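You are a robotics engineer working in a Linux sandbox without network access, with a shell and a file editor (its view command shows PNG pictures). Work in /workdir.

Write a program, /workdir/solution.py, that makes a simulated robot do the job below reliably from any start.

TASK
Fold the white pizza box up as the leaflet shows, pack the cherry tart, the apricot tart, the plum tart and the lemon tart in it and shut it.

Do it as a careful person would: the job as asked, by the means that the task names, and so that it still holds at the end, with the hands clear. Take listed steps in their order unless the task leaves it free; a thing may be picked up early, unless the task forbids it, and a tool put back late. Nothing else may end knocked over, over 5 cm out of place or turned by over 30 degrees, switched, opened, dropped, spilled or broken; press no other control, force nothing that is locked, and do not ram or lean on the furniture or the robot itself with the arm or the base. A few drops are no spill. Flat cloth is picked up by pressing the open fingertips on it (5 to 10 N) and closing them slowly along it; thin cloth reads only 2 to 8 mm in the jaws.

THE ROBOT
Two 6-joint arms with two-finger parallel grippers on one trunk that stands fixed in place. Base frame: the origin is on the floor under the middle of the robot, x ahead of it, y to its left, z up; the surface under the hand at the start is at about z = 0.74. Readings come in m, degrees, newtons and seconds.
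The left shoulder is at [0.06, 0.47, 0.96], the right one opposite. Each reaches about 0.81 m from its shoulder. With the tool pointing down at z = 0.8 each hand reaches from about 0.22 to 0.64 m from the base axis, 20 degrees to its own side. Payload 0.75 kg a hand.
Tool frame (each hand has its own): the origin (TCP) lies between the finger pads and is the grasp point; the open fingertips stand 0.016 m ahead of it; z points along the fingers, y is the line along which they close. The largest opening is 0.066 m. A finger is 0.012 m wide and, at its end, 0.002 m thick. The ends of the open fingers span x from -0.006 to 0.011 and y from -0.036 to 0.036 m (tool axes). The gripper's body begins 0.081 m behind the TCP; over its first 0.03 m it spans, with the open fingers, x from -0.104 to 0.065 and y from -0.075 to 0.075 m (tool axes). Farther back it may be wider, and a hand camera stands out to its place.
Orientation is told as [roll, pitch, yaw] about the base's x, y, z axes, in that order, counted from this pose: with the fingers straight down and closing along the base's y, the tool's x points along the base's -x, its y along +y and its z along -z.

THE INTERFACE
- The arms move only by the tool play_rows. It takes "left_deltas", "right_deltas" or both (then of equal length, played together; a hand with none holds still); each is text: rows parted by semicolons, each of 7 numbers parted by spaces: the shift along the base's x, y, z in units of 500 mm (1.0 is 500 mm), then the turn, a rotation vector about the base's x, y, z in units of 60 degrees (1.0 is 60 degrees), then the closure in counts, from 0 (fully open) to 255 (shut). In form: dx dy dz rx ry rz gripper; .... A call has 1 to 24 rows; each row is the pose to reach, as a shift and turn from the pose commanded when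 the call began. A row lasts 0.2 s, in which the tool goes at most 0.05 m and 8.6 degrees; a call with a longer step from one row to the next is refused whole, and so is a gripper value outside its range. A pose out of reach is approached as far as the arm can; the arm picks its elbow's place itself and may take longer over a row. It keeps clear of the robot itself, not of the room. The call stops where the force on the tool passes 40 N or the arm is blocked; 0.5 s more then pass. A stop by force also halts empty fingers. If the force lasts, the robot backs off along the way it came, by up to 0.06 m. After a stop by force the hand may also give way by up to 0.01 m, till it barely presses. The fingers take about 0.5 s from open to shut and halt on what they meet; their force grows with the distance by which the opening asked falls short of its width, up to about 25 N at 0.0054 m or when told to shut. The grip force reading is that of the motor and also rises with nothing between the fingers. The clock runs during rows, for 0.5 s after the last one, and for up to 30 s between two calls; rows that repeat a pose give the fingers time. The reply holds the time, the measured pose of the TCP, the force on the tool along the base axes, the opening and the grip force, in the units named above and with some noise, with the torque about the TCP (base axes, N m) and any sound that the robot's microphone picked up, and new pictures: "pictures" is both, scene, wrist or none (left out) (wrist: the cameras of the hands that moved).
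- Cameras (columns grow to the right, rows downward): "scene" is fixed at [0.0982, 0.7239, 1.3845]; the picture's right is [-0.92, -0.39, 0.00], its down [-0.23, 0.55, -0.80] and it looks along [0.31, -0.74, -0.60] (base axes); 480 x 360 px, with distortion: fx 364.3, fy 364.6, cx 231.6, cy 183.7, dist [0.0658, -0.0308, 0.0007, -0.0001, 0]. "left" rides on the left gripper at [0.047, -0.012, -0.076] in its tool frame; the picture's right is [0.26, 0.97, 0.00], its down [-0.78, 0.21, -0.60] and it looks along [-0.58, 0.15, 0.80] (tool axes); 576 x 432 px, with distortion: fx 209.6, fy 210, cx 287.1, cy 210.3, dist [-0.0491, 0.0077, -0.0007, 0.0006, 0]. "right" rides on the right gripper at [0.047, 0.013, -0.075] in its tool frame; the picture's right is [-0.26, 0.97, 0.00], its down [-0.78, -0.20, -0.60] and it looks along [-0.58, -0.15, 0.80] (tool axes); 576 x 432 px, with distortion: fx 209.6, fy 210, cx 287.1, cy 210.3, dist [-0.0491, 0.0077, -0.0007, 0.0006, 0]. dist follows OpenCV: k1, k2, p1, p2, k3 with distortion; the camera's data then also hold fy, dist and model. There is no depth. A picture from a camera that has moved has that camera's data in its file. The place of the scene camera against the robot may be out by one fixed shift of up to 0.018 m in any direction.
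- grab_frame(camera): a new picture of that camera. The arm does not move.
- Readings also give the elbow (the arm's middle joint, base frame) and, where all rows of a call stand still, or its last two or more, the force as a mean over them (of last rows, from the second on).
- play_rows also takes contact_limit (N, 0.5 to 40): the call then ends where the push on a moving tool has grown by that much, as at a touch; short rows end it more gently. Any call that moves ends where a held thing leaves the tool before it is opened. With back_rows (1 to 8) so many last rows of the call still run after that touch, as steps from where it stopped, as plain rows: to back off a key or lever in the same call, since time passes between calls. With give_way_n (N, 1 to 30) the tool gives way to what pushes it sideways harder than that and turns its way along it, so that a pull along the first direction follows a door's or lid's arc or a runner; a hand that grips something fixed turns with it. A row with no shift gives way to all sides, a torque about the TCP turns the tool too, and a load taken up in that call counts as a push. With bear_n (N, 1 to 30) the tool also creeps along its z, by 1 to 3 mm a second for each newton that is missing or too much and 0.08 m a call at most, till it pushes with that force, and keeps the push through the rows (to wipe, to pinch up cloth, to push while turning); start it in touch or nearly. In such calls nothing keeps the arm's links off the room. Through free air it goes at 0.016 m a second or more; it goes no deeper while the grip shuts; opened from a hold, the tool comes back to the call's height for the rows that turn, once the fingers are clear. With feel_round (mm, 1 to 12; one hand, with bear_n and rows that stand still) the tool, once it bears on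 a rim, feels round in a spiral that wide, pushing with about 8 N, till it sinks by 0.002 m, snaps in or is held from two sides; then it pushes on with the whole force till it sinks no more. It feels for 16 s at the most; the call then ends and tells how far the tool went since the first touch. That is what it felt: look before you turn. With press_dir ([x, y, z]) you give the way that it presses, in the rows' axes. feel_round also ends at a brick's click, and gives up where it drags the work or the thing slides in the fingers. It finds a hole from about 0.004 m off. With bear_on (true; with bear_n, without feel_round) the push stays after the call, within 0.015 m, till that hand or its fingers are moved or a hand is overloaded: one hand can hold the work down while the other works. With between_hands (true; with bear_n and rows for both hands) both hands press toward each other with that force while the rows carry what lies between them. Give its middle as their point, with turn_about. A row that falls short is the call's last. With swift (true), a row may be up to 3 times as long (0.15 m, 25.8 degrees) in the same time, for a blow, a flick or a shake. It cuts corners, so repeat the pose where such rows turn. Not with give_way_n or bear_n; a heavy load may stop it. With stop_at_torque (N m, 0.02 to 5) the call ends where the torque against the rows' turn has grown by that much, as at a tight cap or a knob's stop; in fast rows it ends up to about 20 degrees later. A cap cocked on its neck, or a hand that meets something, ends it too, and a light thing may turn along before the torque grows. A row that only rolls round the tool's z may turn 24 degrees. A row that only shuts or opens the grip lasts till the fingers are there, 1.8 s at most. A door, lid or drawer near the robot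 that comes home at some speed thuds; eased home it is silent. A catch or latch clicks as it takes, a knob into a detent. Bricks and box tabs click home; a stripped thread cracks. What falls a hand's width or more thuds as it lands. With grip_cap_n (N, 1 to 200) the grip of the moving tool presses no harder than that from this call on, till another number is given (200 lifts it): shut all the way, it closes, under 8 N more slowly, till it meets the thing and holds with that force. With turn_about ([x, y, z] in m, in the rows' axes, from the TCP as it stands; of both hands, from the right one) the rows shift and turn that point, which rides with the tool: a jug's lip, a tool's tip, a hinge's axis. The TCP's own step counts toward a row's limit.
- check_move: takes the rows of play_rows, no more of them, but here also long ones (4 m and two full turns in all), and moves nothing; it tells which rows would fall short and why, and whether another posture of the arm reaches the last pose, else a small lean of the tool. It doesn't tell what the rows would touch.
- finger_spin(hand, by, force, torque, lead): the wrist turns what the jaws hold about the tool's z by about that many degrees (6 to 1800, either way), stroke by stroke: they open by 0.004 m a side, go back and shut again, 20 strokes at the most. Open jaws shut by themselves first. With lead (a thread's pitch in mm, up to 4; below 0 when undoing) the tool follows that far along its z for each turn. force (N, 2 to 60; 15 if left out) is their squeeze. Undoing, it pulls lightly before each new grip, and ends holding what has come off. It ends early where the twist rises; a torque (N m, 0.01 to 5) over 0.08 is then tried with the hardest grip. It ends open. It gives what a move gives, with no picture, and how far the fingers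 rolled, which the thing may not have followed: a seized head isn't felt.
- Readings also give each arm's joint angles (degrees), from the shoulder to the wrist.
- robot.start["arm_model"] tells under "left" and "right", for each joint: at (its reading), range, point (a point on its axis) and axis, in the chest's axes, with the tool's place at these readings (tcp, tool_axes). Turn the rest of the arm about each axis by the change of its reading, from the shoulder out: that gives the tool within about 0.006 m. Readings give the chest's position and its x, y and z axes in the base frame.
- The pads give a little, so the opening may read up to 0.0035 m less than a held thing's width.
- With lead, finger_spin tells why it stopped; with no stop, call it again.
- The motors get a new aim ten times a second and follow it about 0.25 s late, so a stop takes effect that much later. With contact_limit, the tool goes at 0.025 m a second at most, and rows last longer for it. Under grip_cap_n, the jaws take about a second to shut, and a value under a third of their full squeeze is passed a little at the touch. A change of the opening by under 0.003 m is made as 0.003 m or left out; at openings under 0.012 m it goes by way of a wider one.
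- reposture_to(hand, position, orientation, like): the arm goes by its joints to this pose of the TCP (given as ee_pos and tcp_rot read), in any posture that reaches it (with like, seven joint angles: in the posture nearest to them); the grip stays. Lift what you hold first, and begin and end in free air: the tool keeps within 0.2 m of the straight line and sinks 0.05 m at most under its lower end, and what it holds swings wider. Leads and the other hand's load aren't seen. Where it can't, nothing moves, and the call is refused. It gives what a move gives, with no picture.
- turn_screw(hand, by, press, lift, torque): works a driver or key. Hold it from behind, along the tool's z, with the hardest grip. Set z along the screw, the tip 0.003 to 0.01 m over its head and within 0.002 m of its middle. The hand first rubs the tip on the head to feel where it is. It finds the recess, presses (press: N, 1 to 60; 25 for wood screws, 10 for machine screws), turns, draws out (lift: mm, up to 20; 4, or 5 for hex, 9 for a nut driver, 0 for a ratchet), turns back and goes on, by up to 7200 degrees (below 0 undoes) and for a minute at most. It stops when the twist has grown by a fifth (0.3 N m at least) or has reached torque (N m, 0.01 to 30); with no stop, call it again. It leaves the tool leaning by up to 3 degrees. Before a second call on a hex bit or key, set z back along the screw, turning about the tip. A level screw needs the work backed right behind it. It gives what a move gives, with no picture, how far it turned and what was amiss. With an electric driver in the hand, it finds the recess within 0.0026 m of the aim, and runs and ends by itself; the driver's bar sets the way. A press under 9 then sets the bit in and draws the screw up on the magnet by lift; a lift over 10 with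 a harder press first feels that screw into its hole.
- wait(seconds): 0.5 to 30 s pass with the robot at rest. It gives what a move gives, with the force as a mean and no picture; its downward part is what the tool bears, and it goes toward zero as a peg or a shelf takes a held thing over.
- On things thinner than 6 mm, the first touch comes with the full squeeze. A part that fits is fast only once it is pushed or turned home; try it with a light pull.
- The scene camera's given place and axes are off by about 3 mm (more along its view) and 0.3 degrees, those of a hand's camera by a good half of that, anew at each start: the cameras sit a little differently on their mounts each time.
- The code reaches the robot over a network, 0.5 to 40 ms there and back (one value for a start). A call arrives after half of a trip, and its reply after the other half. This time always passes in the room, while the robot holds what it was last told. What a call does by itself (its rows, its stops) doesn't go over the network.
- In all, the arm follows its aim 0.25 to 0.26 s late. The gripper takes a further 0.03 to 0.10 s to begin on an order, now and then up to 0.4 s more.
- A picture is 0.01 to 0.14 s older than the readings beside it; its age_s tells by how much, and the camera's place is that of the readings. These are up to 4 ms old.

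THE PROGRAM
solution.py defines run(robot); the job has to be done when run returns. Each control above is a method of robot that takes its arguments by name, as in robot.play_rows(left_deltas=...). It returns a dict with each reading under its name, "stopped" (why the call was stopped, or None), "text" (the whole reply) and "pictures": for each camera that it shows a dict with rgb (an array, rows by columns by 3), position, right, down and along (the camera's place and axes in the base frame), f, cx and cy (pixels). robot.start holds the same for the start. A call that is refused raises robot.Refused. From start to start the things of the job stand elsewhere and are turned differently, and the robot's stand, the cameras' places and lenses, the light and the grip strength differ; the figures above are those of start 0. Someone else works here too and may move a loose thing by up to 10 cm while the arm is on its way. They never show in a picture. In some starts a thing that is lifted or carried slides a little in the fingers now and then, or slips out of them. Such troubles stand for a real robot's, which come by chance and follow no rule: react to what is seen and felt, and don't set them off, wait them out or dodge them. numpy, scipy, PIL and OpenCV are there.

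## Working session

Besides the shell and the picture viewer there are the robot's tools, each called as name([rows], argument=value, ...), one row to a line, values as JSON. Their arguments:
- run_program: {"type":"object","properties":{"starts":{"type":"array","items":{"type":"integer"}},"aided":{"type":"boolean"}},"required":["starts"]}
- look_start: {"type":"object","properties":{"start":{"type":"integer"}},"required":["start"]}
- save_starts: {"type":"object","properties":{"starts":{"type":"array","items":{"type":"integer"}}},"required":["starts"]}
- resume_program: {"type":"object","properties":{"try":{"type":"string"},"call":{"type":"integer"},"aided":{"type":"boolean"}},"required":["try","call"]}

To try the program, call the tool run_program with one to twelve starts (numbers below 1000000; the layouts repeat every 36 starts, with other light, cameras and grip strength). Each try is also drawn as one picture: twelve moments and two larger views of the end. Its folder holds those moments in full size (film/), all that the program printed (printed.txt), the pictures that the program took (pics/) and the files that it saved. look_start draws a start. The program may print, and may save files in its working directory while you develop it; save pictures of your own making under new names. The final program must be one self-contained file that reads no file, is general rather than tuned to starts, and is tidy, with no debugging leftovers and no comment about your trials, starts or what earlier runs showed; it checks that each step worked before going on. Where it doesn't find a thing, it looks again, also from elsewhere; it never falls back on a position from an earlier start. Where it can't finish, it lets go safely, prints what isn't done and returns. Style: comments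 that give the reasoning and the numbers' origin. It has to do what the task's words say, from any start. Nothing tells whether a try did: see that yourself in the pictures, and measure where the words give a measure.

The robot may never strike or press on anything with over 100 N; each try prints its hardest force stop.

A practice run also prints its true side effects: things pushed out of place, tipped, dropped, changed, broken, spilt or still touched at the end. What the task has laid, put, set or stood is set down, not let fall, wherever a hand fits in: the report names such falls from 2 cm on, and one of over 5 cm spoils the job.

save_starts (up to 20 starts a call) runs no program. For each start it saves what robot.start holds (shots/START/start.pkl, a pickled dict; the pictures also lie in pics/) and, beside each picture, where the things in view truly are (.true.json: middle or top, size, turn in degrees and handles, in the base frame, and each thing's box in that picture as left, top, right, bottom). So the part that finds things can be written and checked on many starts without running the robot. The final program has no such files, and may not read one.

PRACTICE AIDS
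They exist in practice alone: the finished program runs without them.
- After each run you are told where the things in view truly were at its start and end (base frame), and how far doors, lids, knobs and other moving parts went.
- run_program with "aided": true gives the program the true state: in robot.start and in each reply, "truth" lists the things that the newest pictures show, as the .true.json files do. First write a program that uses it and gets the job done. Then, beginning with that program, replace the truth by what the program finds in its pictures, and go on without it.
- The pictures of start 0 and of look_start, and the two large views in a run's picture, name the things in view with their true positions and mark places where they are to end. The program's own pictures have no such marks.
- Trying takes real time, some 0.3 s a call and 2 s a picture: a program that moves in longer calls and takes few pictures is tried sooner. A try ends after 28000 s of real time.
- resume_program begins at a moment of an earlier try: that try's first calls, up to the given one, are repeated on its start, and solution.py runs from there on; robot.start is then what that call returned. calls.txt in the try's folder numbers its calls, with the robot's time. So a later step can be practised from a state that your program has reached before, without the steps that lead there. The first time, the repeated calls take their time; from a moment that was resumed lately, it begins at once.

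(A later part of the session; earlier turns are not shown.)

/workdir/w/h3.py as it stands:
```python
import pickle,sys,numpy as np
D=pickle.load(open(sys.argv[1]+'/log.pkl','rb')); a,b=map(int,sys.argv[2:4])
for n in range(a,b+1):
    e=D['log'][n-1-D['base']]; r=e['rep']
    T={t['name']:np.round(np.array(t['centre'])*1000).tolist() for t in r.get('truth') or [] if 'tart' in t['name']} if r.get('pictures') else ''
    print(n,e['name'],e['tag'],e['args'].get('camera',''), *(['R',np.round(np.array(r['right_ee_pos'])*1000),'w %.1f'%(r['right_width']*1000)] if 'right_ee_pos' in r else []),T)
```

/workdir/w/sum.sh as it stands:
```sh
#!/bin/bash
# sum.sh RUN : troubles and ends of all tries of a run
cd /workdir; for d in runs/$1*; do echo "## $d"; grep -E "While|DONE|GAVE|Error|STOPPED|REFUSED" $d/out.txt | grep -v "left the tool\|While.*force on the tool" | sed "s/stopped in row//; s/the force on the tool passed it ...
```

```bash
cd /workdir; python3 w/h3.py runs/144_start135 644 657 | cut -c1-330
```

```text
644 play_rows pick/dbg_move  R [ 398. -469.  793.] w 51.4 
645 play_rows pack/dbg_move  R [378. -75. 830.] w 51.4 
646 grab_frame pack/observe right {'cherry tart': [445.0, -11.0, 754.0], 'apricot tart': [445.0, -80.0, 754.0], 'plum tart': [378.0, -10.0, 754.0], 'lemon tart': [374.0, -78.0, 820.0]}
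647 grab_frame pack/observe scene {'cherry tart': [445.0, -11.0, 754.0], 'apricot tart': [445.0, -80.0, 754.0], 'plum tart': [378.0, -10.0, 754.0], 'lemon tart': [374.0, -78.0, 820.0]}
648 play_rows put/dbg_move  R [378. -76. 790.] w 51.4 
649 play_rows put/dbg_move  R [378. -77. 762.] w 50.6 
650 play_rows put/dbg_move  R [382. -74. 829.] w 60.6 
651 grab_frame <module>/pack right {'cherry tart': [445.0, -11.0, 754.0], 'apricot tart': [445.0, -80.0, 754.0], 'plum tart': [378.0, -10.0, 754.0], 'lemon tart': [374.0, -80.0, 754.0]}
652 play_rows pack/dbg_move  R [ 400. -470.  834.] w 60.6 
653 play_rows rise/dbg_move  R [ 402. -471.  868.] w 60.6 
654 reposture_to fly/reposture  R [ 393. -241.  873.] w 60.6 
655 play_rows shut/dbg_move  R [ 393. -239.  873.] w 0.0 
656 grab_frame shut/observe scene {'cherry tart': [445.0, -11.0, 754.0], 'apricot tart': [445.0, -80.0, 754.0], 'plum tart': [378.0, -10.0, 754.0], 'lemon tart': [374.0, -80.0, 754.0]}
657 grab_frame shut/observe right {'cherry tart': [445.0, -11.0, 754.0], 'apricot tart': [445.0, -80.0, 754.0], 'plum tart': [378.0, -10.0, 754.0], 'lemon tart': [374.0, -80.0, 754.0]}
```

```bash
cd /workdir; cp -r src src_ok144
```

```text
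(no output)
```

run_program(starts=[138,139,140,141,142,143,144,145,146,147,148,149], aided=true)

```text
start 138: the program ran to its end; ended at 1399 s after 781 calls; force stops 2, the hardest at 40 N; side effects: none; picture: runs/145_start138/film.png
truly, at the start (base frame, m): white pizza box middle [0.328, 0.085, 0.741], turned -9.0 degrees; cherry tart middle [0.336, 0.513, 0.751], turned 115.0 degrees; white pizza box inside top [0.328, 0.086, 0.743], turned -9.0 degrees; apricot tart middle [0.286, -0.371, 0.751], turned 92.0 degrees; plum tart middle [0.502, 0.521, 0.751], turned -134.0 degrees; lemon tart middle [0.355, -0.232, 0.751], turned -160.0 degrees; white pizza box front wall middle [0.309, -0.035, 0.741], turned to -0.0 degrees (shut 90.0, open 0.0); white pizza box wall top middle [0.305, -0.062, 0.741], turned to -0.0 degrees (shut 90.0, open 0.0); white pizza box right front ear middle [0.423, -0.054, 0.741], turned to -0.0 degrees (shut 90.0, open 0.0); white pizza box inner wall middle [0.301, -0.088, 0.741], turned to 0.0 degrees (shut 90.0, open 0.0); white pizza box right side middle [0.442, 0.067, 0.741], turned to 0.0 degrees (shut 90.0, open 0.0); white pizza box left front ear middle [0.195, -0.018, 0.741], turned to -0.0 degrees (shut 90.0, open 0.0); white pizza box left side middle [0.214, 0.103, 0.741], turned to 0.0 degrees (shut 90.0, open 0.0); white pizza box lid flap middle [0.381, 0.428, 0.741], turned to 0.0 degrees (shut 90.0, open 0.0); white pizza box right lid wing middle [0.469, 0.305, 0.741], turned to 0.0 degrees (shut 90.0, open 0.0); white pizza box lid middle [0.364, 0.318, 0.741], turned to 0.0 degrees (shut 90.0, open 0.0)
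truly, at the end (base frame, m): white pizza box inside top [0.419, -0.043, 0.743], turned -2.0 degrees; white pizza box wall top middle [0.416, -0.138, 0.79], turned to 82.2 degrees (shut 90.0, open 0.0); white pizza box front wall middle [0.416, -0.141, 0.766], turned to 89.5 degrees (shut 90.0, open 0.0); white pizza box inner wall middle [0.416, -0.134, 0.767], turned to 96.9 degrees (shut 90.0, open 0.0)
truly, parts that move: white pizza box front wall turns from 90 (shut) to 0 (open) degrees: -0 at the start, -0.2 to 91.4 on the way, 89.5 at the end; white pizza box wall top turns from 90 (shut) to 0 (open) degrees: -0 at the start, -0.1 to 106.8 on the way, 82.2 at the end; white pizza box right front ear turns from 90 (shut) to 0 (open) degrees: -0 at the start, -9.4 to 149.7 on the way, 89.7 at the end; white pizza box inner wall turns from 90 (shut) to 0 (open) degrees: 0 at the start, 0 to 108.7 on the way, 96.9 at the end; white pizza box right side turns from 90 (shut) to 0 (open) degrees: 0 at the start, 0 to 141.8 on the way, 89.6 at the end; white pizza box left front ear turns from 90 (shut) to 0 (open) degrees: -0 at the start, -10 to 144.5 on the way, 89.6 at the end; white pizza box left side turns from 90 (shut) to 0 (open) degrees: 0 at the start, 0 to 142.1 on the way, 89.6 at the end; white pizza box lid flap turns from 90 (shut) to 0 (open) degrees: 0 at the start, 0 to 105.8 on the way, 85.1 at the end

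start 139: the program ran to its end; ended at 1222 s after 695 calls; force stops 0; side effects: none; picture: runs/145_start139/film.png
truly, at the start (base frame, m): white pizza box middle [0.427, -0.055, 0.741], turned 18.0 degrees; cherry tart middle [0.532, 0.363, 0.751], turned -45.0 degrees; white pizza box inside top [0.426, -0.053, 0.743], turned 18.0 degrees; apricot tart middle [0.287, -0.313, 0.751], turned -149.0 degrees; plum tart middle [0.314, 0.398, 0.751], turned 106.0 degrees; lemon tart middle [0.531, -0.364, 0.751], turned -101.0 degrees; white pizza box left side middle [0.317, -0.09, 0.741], turned to 0.0 degrees (shut 90.0, open 0.0); white pizza box left front ear middle [0.354, -0.207, 0.741], turned to -0.0 degrees (shut 90.0, open 0.0); white pizza box lid middle [0.355, 0.17, 0.741], turned to 0.0 degrees (shut 90.0, open 0.0); white pizza box left lid wing middle [0.253, 0.141, 0.741], turned to 0.0 degrees (shut 90.0, open 0.0); white pizza box front wall middle [0.463, -0.17, 0.741], turned to -0.0 degrees (shut 90.0, open 0.0); white pizza box lid flap middle [0.321, 0.276, 0.741], turned to 0.0 degrees (shut 90.0, open 0.0); white pizza box wall top middle [0.472, -0.196, 0.741], turned to -0.0 degrees (shut 90.0, open 0.0); white pizza box back wall middle [0.39, 0.06, 0.741], turned to -0.0 degrees (shut 90.0, open 0.0); white pizza box left back ear middle [0.28, 0.025, 0.741], turned to 0.0 degrees (shut 90.0, open 0.0); white pizza box inner wall middle [0.48, -0.222, 0.741], turned to 0.0 degrees (shut 90.0, open 0.0)
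truly, at the end (base frame, m): white pizza box inside top [0.413, -0.044, 0.743], turned -4.0 degrees; white pizza box wall top middle [0.406, -0.139, 0.79], turned to 85.2 degrees (shut 90.0, open 0.0); white pizza box front wall middle [0.406, -0.142, 0.766], turned to 89.4 degrees (shut 90.0, open 0.0); white pizza box inner wall middle [0.406, -0.135, 0.766], turned to 93.9 degrees (shut 90.0, open 0.0)
truly, parts that move: white pizza box left side turns from 90 (shut) to 0 (open) degrees: 0 at the start, 0 to 140.7 on the way, 89.6 at the end; white pizza box left front ear turns from 90 (shut) to 0 (open) degrees: -0 at the start, -8 to 148.3 on the way, 89.6 at the end; white pizza box lid turns from 90 (shut) to 0 (open) degrees: 0 at the start, -1.2 to 94.6 on the way, 94.6 at the end; white pizza box left lid wing turns from 90 (shut) to 0 (open) degrees: 0 at the start, 0 to 160.5 on the way, 87.8 at the end; white pizza box front wall turns from 90 (shut) to 0 (open) degrees: -0 at the start, -0.2 to 90.9 on the way, 89.4 at the end; white pizza box lid flap turns from 90 (shut) to 0 (open) degrees: 0 at the start, 0 to 105.7 on the way, 85.1 at the end; white pizza box wall top turns from 90 (shut) to 0 (open) degrees: -0 at the start, -0.5 to 102.9 on the way, 85.2 at the end; white pizza box back wall turns from 90 (shut) to 0 (open) degrees: -0 at the start, -0.4 to 90.5 on the way, 87.5 at the end

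start 140: the program ran to its end; ended at 1226 s after 695 calls; force stops 0; side effects: none; picture: runs/145_start140/film.png
truly, at the start (base frame, m): white pizza box middle [0.403, -0.036, 0.741], turned -20.0 degrees; cherry tart middle [0.568, 0.392, 0.751], turned 41.0 degrees; white pizza box inside top [0.404, -0.034, 0.743], turned -20.0 degrees; apricot tart middle [0.264, -0.334, 0.751], turned 112.0 degrees; plum tart middle [0.363, 0.356, 0.751], turned 31.0 degrees; lemon tart middle [0.376, -0.42, 0.751], turned -8.0 degrees; white pizza box left back ear middle [0.337, 0.117, 0.741], turned to 0.0 degrees (shut 90.0, open 0.0); white pizza box front wall middle [0.361, -0.149, 0.741], turned to -0.0 degrees (shut 90.0, open 0.0); white pizza box wall top middle [0.352, -0.175, 0.741], turned to -0.0 degrees (shut 90.0, open 0.0); white pizza box inner wall middle [0.342, -0.2, 0.741], turned to 0.0 degrees (shut 90.0, open 0.0); white pizza box left front ear middle [0.252, -0.111, 0.741], turned to -0.0 degrees (shut 90.0, open 0.0); white pizza box back wall middle [0.445, 0.077, 0.741], turned to -0.0 degrees (shut 90.0, open 0.0); white pizza box left side middle [0.295, 0.004, 0.741], turned to 0.0 degrees (shut 90.0, open 0.0); white pizza box left lid wing middle [0.388, 0.225, 0.741], turned to 0.0 degrees (shut 90.0, open 0.0); white pizza box right front ear middle [0.469, -0.191, 0.741], turned to -0.0 degrees (shut 90.0, open 0.0); white pizza box lid middle [0.486, 0.185, 0.741], turned to 0.0 degrees (shut 90.0, open 0.0)
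truly, at the end (base frame, m): white pizza box inside top [0.421, -0.039, 0.743], turned -6.0 degrees; white pizza box wall top middle [0.411, -0.134, 0.79], turned to 86.1 degrees (shut 90.0, open 0.0); white pizza box front wall middle [0.41, -0.137, 0.766], turned to 89.5 degrees (shut 90.0, open 0.0); white pizza box inner wall middle [0.411, -0.131, 0.766], turned to 94.4 degrees (shut 90.0, open 0.0)
truly, parts that move: white pizza box left back ear turns from 90 (shut) to 0 (open) degrees: 0 at the start, -12.4 to 167.1 on the way, 89.5 at the end; white pizza box front wall turns from 90 (shut) to 0 (open) degrees: -0 at the start, -0.2 to 90.2 on the way, 89.5 at the end; white pizza box wall top turns from 90 (shut) to 0 (open) degrees: -0 at the start, -0.3 to 112.3 on the way, 86.1 at the end; white pizza box inner wall turns from 90 (shut) to 0 (open) degrees: 0 at the start, 0 to 110.3 on the way, 94.4 at the end; white pizza box left front ear turns from 90 (shut) to 0 (open) degrees: -0 at the start, -12.5 to 146.7 on the way, 89.6 at the end; white pizza box back wall turns from 90 (shut) to 0 (open) degrees: -0 at the start, -0.6 to 90.5 on the way, 87.8 at the end; white pizza box left side turns from 90 (shut) to 0 (open) degrees: 0 at the start, 0 to 140.8 on the way, 89.5 at the end; white pizza box left lid wing turns from 90 (shut) to 0 (open) degrees: 0 at the start, 0 to 160.1 on the way, 87.8 at the end

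start 141: the program ran to its end; ended at 1275 s after 727 calls; force stops 1, the hardest at 40 N; side effects: none; picture: runs/145_start141/film.png
truly, at the start (base frame, m): white pizza box middle [0.399, 0.07, 0.741], turned -14.0 degrees; cherry tart middle [0.388, 0.512, 0.751], turned 152.0 degrees; white pizza box inside top [0.399, 0.072, 0.743], turned -14.0 degrees; apricot tart middle [0.458, -0.259, 0.751], turned 113.0 degrees; plum tart middle [0.555, 0.505, 0.751], turned 92.0 degrees; lemon tart middle [0.596, -0.236, 0.751], turned -19.0 degrees; white pizza box inner wall middle [0.357, -0.1, 0.741], turned to 0.0 degrees (shut 90.0, open 0.0); white pizza box wall top middle [0.364, -0.074, 0.741], turned to -0.0 degrees (shut 90.0, open 0.0); white pizza box front wall middle [0.37, -0.047, 0.741], turned to -0.0 degrees (shut 90.0, open 0.0); white pizza box left front ear middle [0.257, -0.021, 0.741], turned to -0.0 degrees (shut 90.0, open 0.0); white pizza box right front ear middle [0.482, -0.076, 0.741], turned to -0.0 degrees (shut 90.0, open 0.0); white pizza box left side middle [0.286, 0.098, 0.741], turned to 0.0 degrees (shut 90.0, open 0.0); white pizza box right side middle [0.511, 0.043, 0.741], turned to 0.0 degrees (shut 90.0, open 0.0); white pizza box left back ear middle [0.315, 0.214, 0.741], turned to 0.0 degrees (shut 90.0, open 0.0); white pizza box back wall middle [0.427, 0.188, 0.741], turned to -0.0 degrees (shut 90.0, open 0.0); white pizza box left lid wing middle [0.352, 0.328, 0.741], turned to 0.0 degrees (shut 90.0, open 0.0)
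truly, at the end (base frame, m): white pizza box inside top [0.417, -0.029, 0.743], turned -3.0 degrees; white pizza box wall top middle [0.412, -0.124, 0.79], turned to 87.6 degrees (shut 90.0, open 0.0); white pizza box front wall middle [0.412, -0.127, 0.766], turned to 89.4 degrees (shut 90.0, open 0.0); white pizza box inner wall middle [0.412, -0.12, 0.766], turned to 91.6 degrees (shut 90.0, open 0.0); white pizza box back wall middle [0.421, 0.067, 0.766], turned to 87.5 degrees (shut 90.0, open 0.0)
truly, parts that move: white pizza box inner wall turns from 90 (shut) to 0 (open) degrees: 0 at the start, 0 to 108.7 on the way, 91.6 at the end; white pizza box wall top turns from 90 (shut) to 0 (open) degrees: -0 at the start, -0.5 to 108.8 on the way, 87.6 at the end; white pizza box front wall turns from 90 (shut) to 0 (open) degrees: -0 at the start, -0.2 to 91.5 on the way, 89.4 at the end; white pizza box left front ear turns from 90 (shut) to 0 (open) degrees: -0 at the start, -7.6 to 149 on the way, 89.6 at the end; white pizza box right front ear turns from 90 (shut) to 0 (open) degrees: -0 at the start, -7.7 to 147.9 on the way, 89.6 at the end; white pizza box left side turns from 90 (shut) to 0 (open) degrees: 0 at the start, 0 to 140.3 on the way, 89.6 at the end; white pizza box right side turns from 90 (shut) to 0 (open) degrees: 0 at the start, 0 to 138.3 on the way, 89.6 at the end; white pizza box left back ear turns from 90 (shut) to 0 (open) degrees: 0 at the start, -7.7 to 165.5 on the way, 89.5 at the end

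start 142: the program ran to its end; ended at 1755 s after 1034 calls; force stops 8, the hardest at 40 N; side effects: none; picture: runs/145_start142/film.png
truly, at the start (base frame, m): white pizza box middle [0.396, -0.008, 0.741], turned 27.0 degrees; cherry tart middle [0.436, 0.47, 0.751], turned -63.0 degrees; white pizza box inside top [0.395, -0.007, 0.743], turned 27.0 degrees; apricot tart middle [0.326, -0.285, 0.751], turned -58.0 degrees; plum tart middle [0.508, 0.316, 0.751], turned -179.0 degrees; lemon tart middle [0.471, -0.334, 0.751], turned 26.0 degrees; white pizza box right back ear middle [0.443, 0.151, 0.741], turned to 0.0 degrees (shut 90.0, open 0.0); white pizza box right lid wing middle [0.38, 0.253, 0.741], turned to 0.0 degrees (shut 90.0, open 0.0); white pizza box back wall middle [0.341, 0.099, 0.741], turned to -0.0 degrees (shut 90.0, open 0.0); white pizza box lid middle [0.288, 0.202, 0.741], turned to 0.0 degrees (shut 90.0, open 0.0); white pizza box left front ear middle [0.349, -0.17, 0.741], turned to -0.0 degrees (shut 90.0, open 0.0); white pizza box left side middle [0.293, -0.061, 0.741], turned to 0.0 degrees (shut 90.0, open 0.0); white pizza box front wall middle [0.451, -0.116, 0.741], turned to -0.0 degrees (shut 90.0, open 0.0); white pizza box right side middle [0.499, 0.045, 0.741], turned to 0.0 degrees (shut 90.0, open 0.0); white pizza box wall top middle [0.464, -0.14, 0.741], turned to -0.0 degrees (shut 90.0, open 0.0); white pizza box left lid wing middle [0.192, 0.156, 0.741], turned to 0.0 degrees (shut 90.0, open 0.0)
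truly, at the end (base frame, m): white pizza box inside top [0.417, -0.035, 0.743], turned -1.0 degrees; white pizza box wall top middle [0.415, -0.13, 0.79], turned to 83.5 degrees (shut 90.0, open 0.0); white pizza box front wall middle [0.415, -0.133, 0.766], turned to 89.4 degrees (shut 90.0, open 0.0); white pizza box inner wall middle [0.415, -0.126, 0.767], turned to 95.6 degrees (shut 90.0, open 0.0); white pizza box back wall middle [0.418, 0.061, 0.766], turned to 87.8 degrees (shut 90.0, open 0.0)
truly, parts that move: white pizza box right back ear turns from 90 (shut) to 0 (open) degrees: 0 at the start, -9.4 to 168.9 on the way, 89.5 at the end; white pizza box right lid wing turns from 90 (shut) to 0 (open) degrees: 0 at the start, 0 to 160.8 on the way, 87.7 at the end; white pizza box back wall turns from 90 (shut) to 0 (open) degrees: -0 at the start, -0.4 to 90.5 on the way, 87.8 at the end; white pizza box lid turns from 90 (shut) to 0 (open) degrees: 0 at the start, -1.4 to 94.2 on the way, 94.2 at the end; white pizza box left front ear turns from 90 (shut) to 0 (open) degrees: -0 at the start, -8.8 to 146.7 on the way, 89.6 at the end; white pizza box left side turns from 90 (shut) to 0 (open) degrees: 0 at the start, 0 to 141.2 on the way, 89.6 at the end; white pizza box front wall turns from 90 (shut) to 0 (open) degrees: -0 at the start, -0.2 to 91 on the way, 89.4 at the end; white pizza box right side turns from 90 (shut) to 0 (open) degrees: 0 at the start, 0 to 141.4 on the way, 89.6 at the end

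start 143: the program ran to its end; ended at 1347 s after 765 calls; force stops 0; side effects: none; picture: runs/145_start143/film.png
truly, at the start (base frame, m): white pizza box middle [0.469, -0.01, 0.741], turned -1.0 degrees; cherry tart middle [0.325, 0.421, 0.751], turned -89.0 degrees; white pizza box inside top [0.469, -0.009, 0.743], turned -1.0 degrees; apricot tart middle [0.417, -0.323, 0.751], turned 71.0 degrees; plum tart middle [0.648, 0.419, 0.751], turned -123.0 degrees; lemon tart middle [0.547, -0.35, 0.751], turned 40.0 degrees; white pizza box left front ear middle [0.351, -0.131, 0.741], turned to -0.0 degrees (shut 90.0, open 0.0); white pizza box left side middle [0.353, -0.009, 0.741], turned to 0.0 degrees (shut 90.0, open 0.0); white pizza box front wall middle [0.467, -0.131, 0.741], turned to -0.0 degrees (shut 90.0, open 0.0); white pizza box wall top middle [0.467, -0.159, 0.741], turned to -0.0 degrees (shut 90.0, open 0.0); white pizza box inner wall middle [0.466, -0.186, 0.741], turned to 0.0 degrees (shut 90.0, open 0.0); white pizza box left back ear middle [0.355, 0.111, 0.741], turned to 0.0 degrees (shut 90.0, open 0.0); white pizza box left lid wing middle [0.366, 0.23, 0.741], turned to 0.0 degrees (shut 90.0, open 0.0); white pizza box back wall middle [0.47, 0.11, 0.741], turned to -0.0 degrees (shut 90.0, open 0.0); white pizza box lid middle [0.472, 0.226, 0.741], turned to 0.0 degrees (shut 90.0, open 0.0); white pizza box right front ear middle [0.582, -0.135, 0.741], turned to -0.0 degrees (shut 90.0, open 0.0)
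truly, at the end (base frame, m): white pizza box inside top [0.415, -0.034, 0.743], turned -2.0 degrees; white pizza box wall top middle [0.411, -0.129, 0.79], turned to 84.1 degrees (shut 90.0, open 0.0); white pizza box front wall middle [0.411, -0.132, 0.766], turned to 89.5 degrees (shut 90.0, open 0.0); white pizza box inner wall middle [0.411, -0.125, 0.767], turned to 95.7 degrees (shut 90.0, open 0.0); white pizza box lid flap middle [0.412, -0.121, 0.763], turned to 84.4 degrees (shut 90.0, open 0.0); white pizza box back wall middle [0.418, 0.062, 0.766], turned to 87.5 degrees (shut 90.0, open 0.0); pizza box leaflet middle [0.731, -0.146, 0.873], turned -94.0 degrees
truly, parts that move: white pizza box left front ear turns from 90 (shut) to 0 (open) degrees: -0 at the start, -9 to 147.5 on the way, 89.6 at the end; white pizza box left side turns from 90 (shut) to 0 (open) degrees: 0 at the start, 0 to 141.3 on the way, 89.6 at the end; white pizza box front wall turns from 90 (shut) to 0 (open) degrees: -0 at the start, -0.2 to 91.5 on the way, 89.5 at the end; white pizza box wall top turns from 90 (shut) to 0 (open) degrees: -0 at the start, -0.3 to 106.6 on the way, 84.1 at the end; white pizza box inner wall turns from 90 (shut) to 0 (open) degrees: 0 at the start, 0 to 110.2 on the way, 95.7 at the end; white pizza box left back ear turns from 90 (shut) to 0 (open) degrees: 0 at the start, -9.1 to 165.4 on the way, 89.6 at the end; white pizza box left lid wing turns from 90 (shut) to 0 (open) degrees: 0 at the start, 0 to 158.5 on the way, 87.8 at the end; white pizza box back wall turns from 90 (shut) to 0 (open) degrees: -0 at the start, -0.5 to 90.5 on the way, 87.5 at the end

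start 144: the program ran to its end; ended at 1814 s after 1057 calls; force stops 2, the hardest at 40 N; side effects: none; picture: runs/145_start144/film.png
truly, at the start (base frame, m): white pizza box middle [0.393, 0.02, 0.741], turned 28.0 degrees; cherry tart middle [0.42, 0.368, 0.751], turned 51.0 degrees; white pizza box inside top [0.392, 0.022, 0.743], turned 28.0 degrees; apricot tart middle [0.357, -0.462, 0.751], turned -123.0 degrees; plum tart middle [0.512, 0.344, 0.751], turned -88.0 degrees; lemon tart middle [0.501, -0.327, 0.751], turned -112.0 degrees; white pizza box right back ear middle [0.437, 0.181, 0.741], turned to 0.0 degrees (shut 90.0, open 0.0); white pizza box back wall middle [0.336, 0.127, 0.741], turned to -0.0 degrees (shut 90.0, open 0.0); white pizza box right side middle [0.495, 0.075, 0.741], turned to 0.0 degrees (shut 90.0, open 0.0); white pizza box left front ear middle [0.349, -0.142, 0.741], turned to -0.0 degrees (shut 90.0, open 0.0); white pizza box right lid wing middle [0.372, 0.281, 0.741], turned to 0.0 degrees (shut 90.0, open 0.0); white pizza box lid middle [0.281, 0.228, 0.741], turned to 0.0 degrees (shut 90.0, open 0.0); white pizza box left side middle [0.291, -0.034, 0.741], turned to 0.0 degrees (shut 90.0, open 0.0); white pizza box left back ear middle [0.234, 0.071, 0.741], turned to 0.0 degrees (shut 90.0, open 0.0); white pizza box front wall middle [0.45, -0.086, 0.741], turned to -0.0 degrees (shut 90.0, open 0.0); white pizza box wall top middle [0.463, -0.11, 0.741], turned to -0.0 degrees (shut 90.0, open 0.0)
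truly, at the end (base frame, m): white pizza box inside top [0.418, -0.033, 0.743], turned -4.0 degrees; white pizza box wall top middle [0.411, -0.128, 0.79], turned to 88.2 degrees (shut 90.0, open 0.0); white pizza box front wall middle [0.411, -0.132, 0.766], turned to 89.4 degrees (shut 90.0, open 0.0); white pizza box inner wall middle [0.412, -0.125, 0.766], turned to 91.0 degrees (shut 90.0, open 0.0); white pizza box back wall middle [0.424, 0.062, 0.766], turned to 87.5 degrees (shut 90.0, open 0.0); white pizza box left back ear middle [0.36, 0.062, 0.766], turned to 89.4 degrees (shut 90.0, open 0.0)
truly, parts that move: white pizza box right back ear turns from 90 (shut) to 0 (open) degrees: 0 at the start, -9.2 to 169.1 on the way, 89.5 at the end; white pizza box back wall turns from 90 (shut) to 0 (open) degrees: -0 at the start, -0.4 to 90.5 on the way, 87.5 at the end; white pizza box right side turns from 90 (shut) to 0 (open) degrees: 0 at the start, 0 to 141.2 on the way, 89.6 at the end; white pizza box left front ear turns from 90 (shut) to 0 (open) degrees: -0 at the start, -9 to 146.8 on the way, 89.6 at the end; white pizza box right lid wing turns from 90 (shut) to 0 (open) degrees: 0 at the start, 0 to 160.4 on the way, 87.8 at the end; white pizza box lid turns from 90 (shut) to 0 (open) degrees: 0 at the start, -1.1 to 94.6 on the way, 94.6 at the end; white pizza box left side turns from 90 (shut) to 0 (open) degrees: 0 at the start, 0 to 141.4 on the way, 89.6 at the end; white pizza box left back ear turns from 90 (shut) to 0 (open) degrees: 0 at the start, -9.1 to 164.4 on the way, 89.4 at the end

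start 145: the program ran to its end; ended at 286 s after 256 calls; force stops 0; side effects: none; picture: runs/145_start145/film.png
truly, at the start (base frame, m): white pizza box middle [0.447, 0.033, 0.741], turned -12.0 degrees; cherry tart middle [0.525, 0.469, 0.751], turned 136.0 degrees; white pizza box inside top [0.447, 0.035, 0.743], turned -12.0 degrees; apricot tart middle [0.427, -0.367, 0.751], turned -85.0 degrees; plum tart middle [0.663, 0.479, 0.751], turned 150.0 degrees; lemon tart middle [0.674, -0.166, 0.751], turned -100.0 degrees; white pizza box left back ear middle [0.359, 0.175, 0.741], turned to 0.0 degrees (shut 90.0, open 0.0); white pizza box left lid wing middle [0.393, 0.29, 0.741], turned to 0.0 degrees (shut 90.0, open 0.0); white pizza box back wall middle [0.472, 0.152, 0.741], turned to -0.0 degrees (shut 90.0, open 0.0); white pizza box lid middle [0.496, 0.265, 0.741], turned to 0.0 degrees (shut 90.0, open 0.0); white pizza box left side middle [0.334, 0.057, 0.741], turned to 0.0 degrees (shut 90.0, open 0.0); white pizza box left front ear middle [0.309, -0.062, 0.741], turned to -0.0 degrees (shut 90.0, open 0.0); white pizza box lid flap middle [0.519, 0.373, 0.741], turned to 0.0 degrees (shut 90.0, open 0.0); white pizza box front wall middle [0.422, -0.085, 0.741], turned to -0.0 degrees (shut 90.0, open 0.0); white pizza box wall top middle [0.416, -0.111, 0.741], turned to -0.0 degrees (shut 90.0, open 0.0); white pizza box inner wall middle [0.411, -0.138, 0.741], turned to 0.0 degrees (shut 90.0, open 0.0)
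truly, at the end (base frame, m): white pizza box middle [0.447, 0.033, 0.741], turned -12.0 degrees; cherry tart middle [0.525, 0.469, 0.751], turned 136.0 degrees; white pizza box inside top [0.447, 0.035, 0.743], turned -12.0 degrees; apricot tart middle [0.507, -0.378, 0.751], turned -89.0 degrees; plum tart middle [0.663, 0.479, 0.751], turned 150.0 degrees; lemon tart middle [0.661, -0.077, 0.751], turned -108.0 degrees; white pizza box right side middle [0.56, 0.009, 0.741], turned to 0.0 degrees (shut 90.0, open 0.0); white pizza box lid flap middle [0.519, 0.373, 0.741], turned to 0.0 degrees (shut 90.0, open 0.0); white pizza box front wall middle [0.422, -0.085, 0.741], turned to -0.0 degrees (shut 90.0, open 0.0); white pizza box wall top middle [0.416, -0.111, 0.741], turned to -0.0 degrees (shut 90.0, open 0.0); white pizza box inner wall middle [0.411, -0.138, 0.741], turned to 0.0 degrees (shut 90.0, open 0.0); white pizza box lid middle [0.496, 0.265, 0.741], turned to 0.0 degrees (shut 90.0, open 0.0); white pizza box left lid wing middle [0.393, 0.29, 0.741], turned to 0.0 degrees (shut 90.0, open 0.0); white pizza box right back ear middle [0.585, 0.127, 0.741], turned to 0.0 degrees (shut 90.0, open 0.0); white pizza box right lid wing middle [0.6, 0.246, 0.741], turned to 0.0 degrees (shut 90.0, open 0.0); pizza box leaflet middle [0.88, 0.057, 0.873], turned -103.0 degrees
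truly, parts that move: white pizza box left back ear turns from 90 (shut) to 0 (open) degrees: 0 at the start, 0 to 0 on the way, 0 at the end; white pizza box left lid wing turns from 90 (shut) to 0 (open) degrees: 0 at the start, 0 to 0 on the way, 0 at the end; white pizza box back wall turns from 90 (shut) to 0 (open) degrees: -0 at the start, -0 to -0 on the way, -0 at the end; white pizza box lid turns from 90 (shut) to 0 (open) degrees: 0 at the start, 0 to 0 on the way, 0 at the end; white pizza box left side turns from 90 (shut) to 0 (open) degrees: 0 at the start, 0 to 0 on the way, 0 at the end; white pizza box left front ear turns from 90 (shut) to 0 (open) degrees: -0 at the start, -0 to -0 on the way, -0 at the end; white pizza box lid flap turns from 90 (shut) to 0 (open) degrees: 0 at the start, 0 to 0 on the way, 0 at the end; white pizza box front wall turns from 90 (shut) to 0 (open) degrees: -0 at the start, -0 to -0 on the way, -0 at the end

start 146: the program ran to its end; ended at 1238 s after 699 calls; force stops 0; side effects: none; picture: runs/145_start146/film.png
truly, at the start (base frame, m): white pizza box middle [0.36, -0.073, 0.741], turned -30.0 degrees; cherry tart middle [0.381, 0.299, 0.751], turned -134.0 degrees; white pizza box inside top [0.361, -0.071, 0.743], turned -30.0 degrees; apricot tart middle [0.424, -0.364, 0.751], turned -151.0 degrees; plum tart middle [0.563, 0.415, 0.751], turned 55.0 degrees; lemon tart middle [0.577, -0.313, 0.751], turned 36.0 degrees; white pizza box left back ear middle [0.321, 0.089, 0.741], turned to 0.0 degrees (shut 90.0, open 0.0); white pizza box back wall middle [0.421, 0.032, 0.741], turned to -0.0 degrees (shut 90.0, open 0.0); white pizza box left lid wing middle [0.389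, 0.187, 0.741], turned to 0.0 degrees (shut 90.0, open 0.0); white pizza box left side middle [0.26, -0.014, 0.741], turned to 0.0 degrees (shut 90.0, open 0.0); white pizza box lid middle [0.479, 0.131, 0.741], turned to 0.0 degrees (shut 90.0, open 0.0); white pizza box left front ear middle [0.198, -0.12, 0.741], turned to -0.0 degrees (shut 90.0, open 0.0); white pizza box front wall middle [0.299, -0.177, 0.741], turned to -0.0 degrees (shut 90.0, open 0.0); white pizza box wall top middle [0.285, -0.201, 0.741], turned to -0.0 degrees (shut 90.0, open 0.0); white pizza box inner wall middle [0.271, -0.224, 0.741], turned to 0.0 degrees (shut 90.0, open 0.0); white pizza box right back ear middle [0.52, -0.027, 0.741], turned to 0.0 degrees (shut 90.0, open 0.0)
truly, at the end (base frame, m): white pizza box inside top [0.415, -0.038, 0.743], turned -4.0 degrees; white pizza box wall top middle [0.409, -0.133, 0.79], turned to 84.8 degrees (shut 90.0, open 0.0); white pizza box front wall middle [0.409, -0.137, 0.766], turned to 89.4 degrees (shut 90.0, open 0.0); white pizza box inner wall middle [0.409, -0.13, 0.767], turned to 94.3 degrees (shut 90.0, open 0.0)
truly, parts that move: white pizza box left back ear turns from 90 (shut) to 0 (open) degrees: 0 at the start, -9.3 to 165.5 on the way, 89.6 at the end; white pizza box back wall turns from 90 (shut) to 0 (open) degrees: -0 at the start, -0.6 to 90.5 on the way, 87.5 at the end; white pizza box left lid wing turns from 90 (shut) to 0 (open) degrees: 0 at the start, 0 to 163.5 on the way, 88.4 at the end; white pizza box left side turns from 90 (shut) to 0 (open) degrees: 0 at the start, 0 to 141.7 on the way, 89.6 at the end; white pizza box lid turns from 90 (shut) to 0 (open) degrees: 0 at the start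, -1.2 to 94.6 on the way, 94.6 at the end; white pizza box left front ear turns from 90 (shut) to 0 (open) degrees: -0 at the start, -9.2 to 148.3 on the way, 89.6 at the end; white pizza box front wall turns from 90 (shut) to 0 (open) degrees: -0 at the start, -0.2 to 91 on the way, 89.4 at the end; white pizza box wall top turns from 90 (shut) to 0 (open) degrees: -0 at the start, -0.3 to 108.2 on the way, 84.8 at the end

start 147: the program ran to its end; ended at 1317 s after 747 calls; force stops 0; side effects: none; picture: runs/145_start147/film.png
truly, at the start (base frame, m): white pizza box middle [0.461, -0.013, 0.741], turned 8.0 degrees; cherry tart middle [0.581, 0.374, 0.751], turned 50.0 degrees; white pizza box inside top [0.461, -0.011, 0.743], turned 8.0 degrees; apricot tart middle [0.477, -0.272, 0.751], turned -24.0 degrees; plum tart middle [0.632, 0.461, 0.751], turned 91.0 degrees; lemon tart middle [0.484, -0.391, 0.751], turned 107.0 degrees; white pizza box lid middle [0.427, 0.221, 0.741], turned to 0.0 degrees (shut 90.0, open 0.0); white pizza box left lid wing middle [0.322, 0.208, 0.741], turned to 0.0 degrees (shut 90.0, open 0.0); white pizza box back wall middle [0.444, 0.107, 0.741], turned to -0.0 degrees (shut 90.0, open 0.0); white pizza box left back ear middle [0.33, 0.089, 0.741], turned to 0.0 degrees (shut 90.0, open 0.0); white pizza box right lid wing middle [0.531, 0.239, 0.741], turned to 0.0 degrees (shut 90.0, open 0.0); white pizza box lid flap middle [0.411, 0.331, 0.741], turned to 0.0 degrees (shut 90.0, open 0.0); white pizza box right back ear middle [0.558, 0.123, 0.741], turned to 0.0 degrees (shut 90.0, open 0.0); white pizza box left side middle [0.347, -0.03, 0.741], turned to 0.0 degrees (shut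 90.0, open 0.0); white pizza box left front ear middle [0.365, -0.151, 0.741], turned to -0.0 degrees (shut 90.0, open 0.0); white pizza box right side middle [0.576, 0.004, 0.741], turned to 0.0 degrees (shut 90.0, open 0.0)
truly, at the end (base frame, m): white pizza box middle [0.413, -0.034, 0.741], turned -1.0 degrees; white pizza box inside top [0.413, -0.033, 0.743], turned -1.0 degrees; white pizza box wall top middle [0.411, -0.128, 0.79], turned to 87.3 degrees (shut 90.0, open 0.0); white pizza box front wall middle [0.411, -0.131, 0.766], turned to 89.4 degrees (shut 90.0, open 0.0); white pizza box inner wall middle [0.411, -0.124, 0.766], turned to 91.8 degrees (shut 90.0, open 0.0); white pizza box back wall middle [0.415, 0.063, 0.766], turned to 87.5 degrees (shut 90.0, open 0.0)
truly, parts that move: white pizza box lid turns from 90 (shut) to 0 (open) degrees: 0 at the start, -1.3 to 94.6 on the way, 94.6 at the end; white pizza box left lid wing turns from 90 (shut) to 0 (open) degrees: 0 at the start, 0 to 156.6 on the way, 87.8 at the end; white pizza box back wall turns from 90 (shut) to 0 (open) degrees: -0 at the start, -0.4 to 90.5 on the way, 87.5 at the end; white pizza box left back ear turns from 90 (shut) to 0 (open) degrees: 0 at the start, -13.3 to 168.4 on the way, 89.5 at the end; white pizza box right lid wing turns from 90 (shut) to 0 (open) degrees: 0 at the start, 0 to 162 on the way, 89.1 at the end; white pizza box lid flap turns from 90 (shut) to 0 (open) degrees: 0 at the start, 0 to 108.4 on the way, 85.1 at the end; white pizza box right back ear turns from 90 (shut) to 0 (open) degrees: 0 at the start, -8.1 to 168.8 on the way, 89.6 at the end; white pizza box left side turns from 90 (shut) to 0 (open) degrees: 0 at the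 start, 0 to 141.3 on the way, 89.6 at the end

start 148: the program ran to its end; ended at 1259 s after 731 calls; force stops 0; side effects: none; picture: runs/145_start148/film.png
truly, at the start (base frame, m): white pizza box middle [0.496, -0.003, 0.741], turned 8.0 degrees; cherry tart middle [0.523, 0.461, 0.751], turned 177.0 degrees; white pizza box inside top [0.496, -0.001, 0.743], turned 8.0 degrees; apricot tart middle [0.556, -0.356, 0.751], turned -143.0 degrees; plum tart middle [0.663, 0.294, 0.751], turned -128.0 degrees; lemon tart middle [0.61, -0.462, 0.751], turned 8.0 degrees; white pizza box left front ear middle [0.399, -0.14, 0.741], turned to -0.0 degrees (shut 90.0, open 0.0); white pizza box inner wall middle [0.52, -0.176, 0.741], turned to 0.0 degrees (shut 90.0, open 0.0); white pizza box wall top middle [0.517, -0.15, 0.741], turned to -0.0 degrees (shut 90.0, open 0.0); white pizza box front wall middle [0.513, -0.123, 0.741], turned to -0.0 degrees (shut 90.0, open 0.0); white pizza box left side middle [0.382, -0.019, 0.741], turned to 0.0 degrees (shut 90.0, open 0.0); white pizza box left back ear middle [0.365, 0.1, 0.741], turned to 0.0 degrees (shut 90.0, open 0.0); white pizza box left lid wing middle [0.359, 0.22, 0.741], turned to 0.0 degrees (shut 90.0, open 0.0); white pizza box right front ear middle [0.628, -0.109, 0.741], turned to -0.0 degrees (shut 90.0, open 0.0); white pizza box back wall middle [0.48, 0.117, 0.741], turned to -0.0 degrees (shut 90.0, open 0.0); white pizza box lid middle [0.464, 0.231, 0.741], turned to 0.0 degrees (shut 90.0, open 0.0)
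truly, at the end (base frame, m): white pizza box inside top [0.415, -0.029, 0.743], turned -1.0 degrees; white pizza box wall top middle [0.413, -0.124, 0.79], turned to 83.2 degrees (shut 90.0, open 0.0); white pizza box front wall middle [0.413, -0.127, 0.766], turned to 89.5 degrees (shut 90.0, open 0.0); white pizza box inner wall middle [0.413, -0.12, 0.767], turned to 96.1 degrees (shut 90.0, open 0.0); white pizza box back wall middle [0.416, 0.067, 0.766], turned to 87.5 degrees (shut 90.0, open 0.0)
truly, parts that move: white pizza box left front ear turns from 90 (shut) to 0 (open) degrees: -0 at the start, -8.2 to 148 on the way, 89.6 at the end; white pizza box inner wall turns from 90 (shut) to 0 (open) degrees: 0 at the start, 0 to 108.6 on the way, 96.1 at the end; white pizza box wall top turns from 90 (shut) to 0 (open) degrees: -0 at the start, -0.5 to 108 on the way, 83.2 at the end; white pizza box front wall turns from 90 (shut) to 0 (open) degrees: -0 at the start, -0.2 to 90.3 on the way, 89.5 at the end; white pizza box left side turns from 90 (shut) to 0 (open) degrees: 0 at the start, 0 to 140.8 on the way, 89.5 at the end; white pizza box left back ear turns from 90 (shut) to 0 (open) degrees: 0 at the start, -8.3 to 165.5 on the way, 89.7 at the end; white pizza box left lid wing turns from 90 (shut) to 0 (open) degrees: 0 at the start, 0 to 161 on the way, 88.1 at the end; white pizza box right front ear turns from 90 (shut) to 0 (open) degrees: -0 at the start, -6.9 to 147.8 on the way, 89.6 at the end

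start 149: the program ran to its end; ended at 1259 s after 697 calls; force stops 1, the hardest at 40 N; side effects: none; picture: runs/145_start149/film.png
truly, at the start (base frame, m): white pizza box middle [0.338, -0.009, 0.741], turned 35.0 degrees; cherry tart middle [0.242, 0.395, 0.751], turned -3.0 degrees; white pizza box inside top [0.337, -0.008, 0.743], turned 35.0 degrees; apricot tart middle [0.34, -0.297, 0.751], turned 53.0 degrees; plum tart middle [0.381, 0.446, 0.751], turned -166.0 degrees; lemon tart middle [0.544, -0.215, 0.751], turned -90.0 degrees; white pizza box left front ear middle [0.315, -0.176, 0.741], turned to -0.0 degrees (shut 90.0, open 0.0); white pizza box front wall middle [0.408, -0.108, 0.741], turned to -0.0 degrees (shut 90.0, open 0.0); white pizza box wall top middle [0.424, -0.13, 0.741], turned to -0.0 degrees (shut 90.0, open 0.0); white pizza box left side middle [0.244, -0.076, 0.741], turned to 0.0 degrees (shut 90.0, open 0.0); white pizza box inner wall middle [0.44, -0.152, 0.741], turned to 0.0 degrees (shut 90.0, open 0.0); white pizza box right back ear middle [0.363, 0.156, 0.741], turned to 0.0 degrees (shut 90.0, open 0.0); white pizza box right lid wing middle [0.286, 0.247, 0.741], turned to 0.0 degrees (shut 90.0, open 0.0); white pizza box right front ear middle [0.504, -0.042, 0.741], turned to -0.0 degrees (shut 90.0, open 0.0); white pizza box right side middle [0.433, 0.058, 0.741], turned to 0.0 degrees (shut 90.0, open 0.0); white pizza box left back ear middle [0.175, 0.022, 0.741], turned to 0.0 degrees (shut 90.0, open 0.0)
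truly, at the end (base frame, m): white pizza box inside top [0.413, -0.033, 0.743], turned -2.0 degrees; white pizza box wall top middle [0.409, -0.128, 0.79], turned to 83.9 degrees (shut 90.0, open 0.0); white pizza box front wall middle [0.409, -0.131, 0.766], turned to 89.4 degrees (shut 90.0, open 0.0); white pizza box inner wall middle [0.41, -0.124, 0.767], turned to 95.4 degrees (shut 90.0, open 0.0); pizza box leaflet middle [0.721, 0.174, 0.873], turned -85.0 degrees; white pizza box back wall middle [0.417, 0.063, 0.766], turned to 87.5 degrees (shut 90.0, open 0.0)
truly, parts that move: white pizza box left front ear turns from 90 (shut) to 0 (open) degrees: -0 at the start, -12.6 to 149.7 on the way, 89.6 at the end; white pizza box front wall turns from 90 (shut) to 0 (open) degrees: -0 at the start, -0.2 to 89.9 on the way, 89.4 at the end; white pizza box wall top turns from 90 (shut) to 0 (open) degrees: -0 at the start, -0.4 to 107.6 on the way, 83.9 at the end; white pizza box left side turns from 90 (shut) to 0 (open) degrees: 0 at the start, 0 to 140.7 on the way, 89.6 at the end; white pizza box inner wall turns from 90 (shut) to 0 (open) degrees: 0 at the start, 0 to 108.9 on the way, 95.4 at the end; white pizza box right back ear turns from 90 (shut) to 0 (open) degrees: 0 at the start, -7.5 to 168.8 on the way, 89.7 at the end; white pizza box right lid wing turns from 90 (shut) to 0 (open) degrees: 0 at the start, 0 to 160.4 on the way, 87.8 at the end; white pizza box right front ear turns from 90 (shut) to 0 (open) degrees: -0 at the start, -7.4 to 146.9 on the way, 89.6 at the end
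```

```bash
cd /workdir; bash w/sum.sh 145 14; cut -c1-170 runs/145_start145/out.txt | grep -v find_box_again | tail -32
```

```text
## runs/145_start138
      1 While placing the blank: the cherry tart has been moved.
      1 69 STOPPED ['drag', 'dbg_move']  21 (left hand): F 40 N 
      1 309 STOPPED ['bite', 'dbg_move']  4 (right hand): F 40 N 
      1 DONE 777 pics 167 real 1276 {'front': 90, 'top': 82, 'inner': 97, 'back': 88, 'lid': 95, 'flap': 85, 
## runs/145_start139
      1 DONE 691 pics 146 real 1122 {'front': 89, 'top': 85, 'inner': 94, 'back': 88, 'lid': 95, 'flap': 85, 
## runs/145_start140
      1 DONE 691 pics 149 real 1106 {'front': 90, 'top': 86, 'inner': 94, 'back': 88, 'lid': 94, 'flap': 84, 
## runs/145_start141
      1 449 STOPPED ['bite', 'dbg_move']  5 (left hand): F 40 N 
      1 DONE 723 pics 161 real 1140 {'front': 89, 'top': 88, 'inner': 92, 'back': 88, 'lid': 95, 'flap': 85, 
## runs/145_start142
      1 227 STOPPED ['bite', 'dbg_move']  4 (right hand): F 40 N 
      1 242 STOPPED ['bite', 'dbg_move']  5 (right hand): F 40 N 
      1 While raising the sides: the box has slid from its station.
      1 286 STOPPED ['bite', 'dbg_move']  5 (right hand): F 40 N 
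      1 356 STOPPED ['swing_ear', 'dbg_move']  11 (left hand): F 40 N 
      1 While folding the lid's wings: the box has slid from its station.
      1 595 STOPPED ['drag', 'dbg_move']  10 (right hand): F 40 N 
      1 742 STOPPED ['bite', 'dbg_move']  3 (left hand): F 40 N 
      1 813 STOPPED ['bite', 'dbg_move']  4 (left hand): F 40 N 
      1 828 STOPPED ['bite', 'dbg_move']  5 (left hand): F 40 N 
      1 DONE 1030 pics 242 real 1486 {'front': 89, 'top': 84, 'inner': 96, 'back': 88, 'lid': 94, 'flap': 86, 
## runs/145_start143
      1 While folding and locking the front wall: the tabs have not clicked into their slots.
      1 DONE 761 pics 163 real 1206 {'front': 90, 'top': 84, 'inner': 96, 'back': 88, 'lid': 95, 'flap': 84, 
## runs/145_start144
      1 While raising the sides: the box has slid from its station.
      1 While folding the lid's wings: the wing+ does not stay up.
      1 655 STOPPED ['drag', 'dbg_move']  6 (right hand): F 40 N 
      1 701 STOPPED ['drag', 'dbg_move']  9 (right hand): F 40 N 
      1 DONE 1053 pics 240 real 1625 {'front': 89, 'top': 88, 'inner': 91, 'back': 88, 'lid': 95, 'flap': 85, 
## runs/145_start145
      1 While placing the blank: the lemon tart has been moved.
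      9 While placing the blank: a pose is out of the right hand's reach.
      1 GAVE UP
## runs/145_start146
      1 DONE 695 pics 153 real 1155 {'front': 89, 'top': 85, 'inner': 94, 'back': 88, 'lid': 95, 'flap': 85, 
## runs/145_start147
      1 DONE 743 pics 163 real 1224 {'front': 89, 'top': 87, 'inner': 92, 'back': 88, 'lid': 95, 'flap': 85, 
## runs/145_start148
      1 While placing the blank: the plum tart has been moved.
      1 DONE 727 pics 166 real 1164 {'front': 90, 'top': 83, 'inner': 96, 'back': 88, 'lid': 94, 'flap': 85, 
## runs/145_start149
      1 467 STOPPED ['fold_over', 'dbg_move']  5 (left hand): F 40 N 
      1 DONE 693 pics 149 real 1166 {'front': 89, 'top': 84, 'inner': 95, 'back': 88, 'lid': 95, 'flap': 85, 
== STEP 0 finding the blank and learning how the arms stand call 0 t0 real 0 level 0.0 0.0 
3   calibrate/find_blank slr q0.99 box 450 29 -11.7 err 3.4 -4.0 0.3 play 0.03
3   calibrate/find_blank slr q0.38 box 494 205 164.4 err 46.8 172.5 176.4 play 0.08
3   calibrate/find_blank slr q0.99 box 452 29 -11.7 err 5.1 -3.9 0.3 play 0.03
3   calibrate/find_blank slr q0.33 box 502 203 164.9 err 54.5 169.6 176.9 play 0.11
3   calibrate/find_blank slr q0.99 box 451 30 -11.7 err 4.3 -2.7 0.3 play 0.03
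3   calibrate/find_blank slr q0.39 box 495 210 164.4 err 47.5 176.5 176.4 play 0.09
3   calibrate/find_blank slr q0.99 box 450 30 -11.7 err 2.6 -2.8 0.3 play 0.03
3   calibrate/find_blank slr q0.37 box 491 204 164.5 err 44.0 171.5 176.5 play 0.08
3   calibrate/find_blank slr q0.99 box 449 29 -11.7 err 1.7 -4.1 0.3 play 0.03
3   calibrate/find_blank slr q0.38 box 491 206 164.5 err 43.8 172.9 176.5 play 0.08
3   calibrate/find_blank slr q0.99 box 449 28 -11.7 err 2.4 -5.3 0.3 play 0.03
3   calibrate/find_blank slr q0.38 box 494 200 164.5 err 46.9 167.0 176.5 play 0.07
3   calibrate/find_blank slr q0.99 box 451 28 -11.7 err 4.1 -5.2 0.3 play 0.04
3   calibrate/find_blank slr q0.30 box 494 202 164.6 err 47.3 169.4 176.6 play 0.06
10   calibrate/observe slr q1.00 box 451 31 -11.7 err 4.5 -1.8 0.3 play 0.07
13   calibrate/observe lr q1.00 box 453 32 -11.7 err 5.8 -1.4 0.3 play 0.08
   tips left True [ 0.5 -0.2 -0.1] -> [ 2.5 -0.5 -2.7]
   tips right True [ 0.4  0.4 -0.5] -> [ 3.6  0.5 -4.1]
== STEP 1 placing the blank call 13 t22 real 76 level 0.0 0.0 edge 0.302
While placing the blank: the lemon tart has been moved.
While placing the blank: a pose is out of the right hand's reach.
While placing the blank: a pose is out of the right hand's reach.
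While placing the blank: a pose is out of the right hand's reach.
While placing the blank: a pose is out of the right hand's reach.
While placing the blank: a pose is out of the right hand's reach.
While placing the blank: a pose is out of the right hand's reach.
While placing the blank: a pose is out of the right hand's reach.
While placing the blank: a pose is out of the right hand's reach.
While placing the blank: a pose is out of the right hand's reach.
GAVE UP
```

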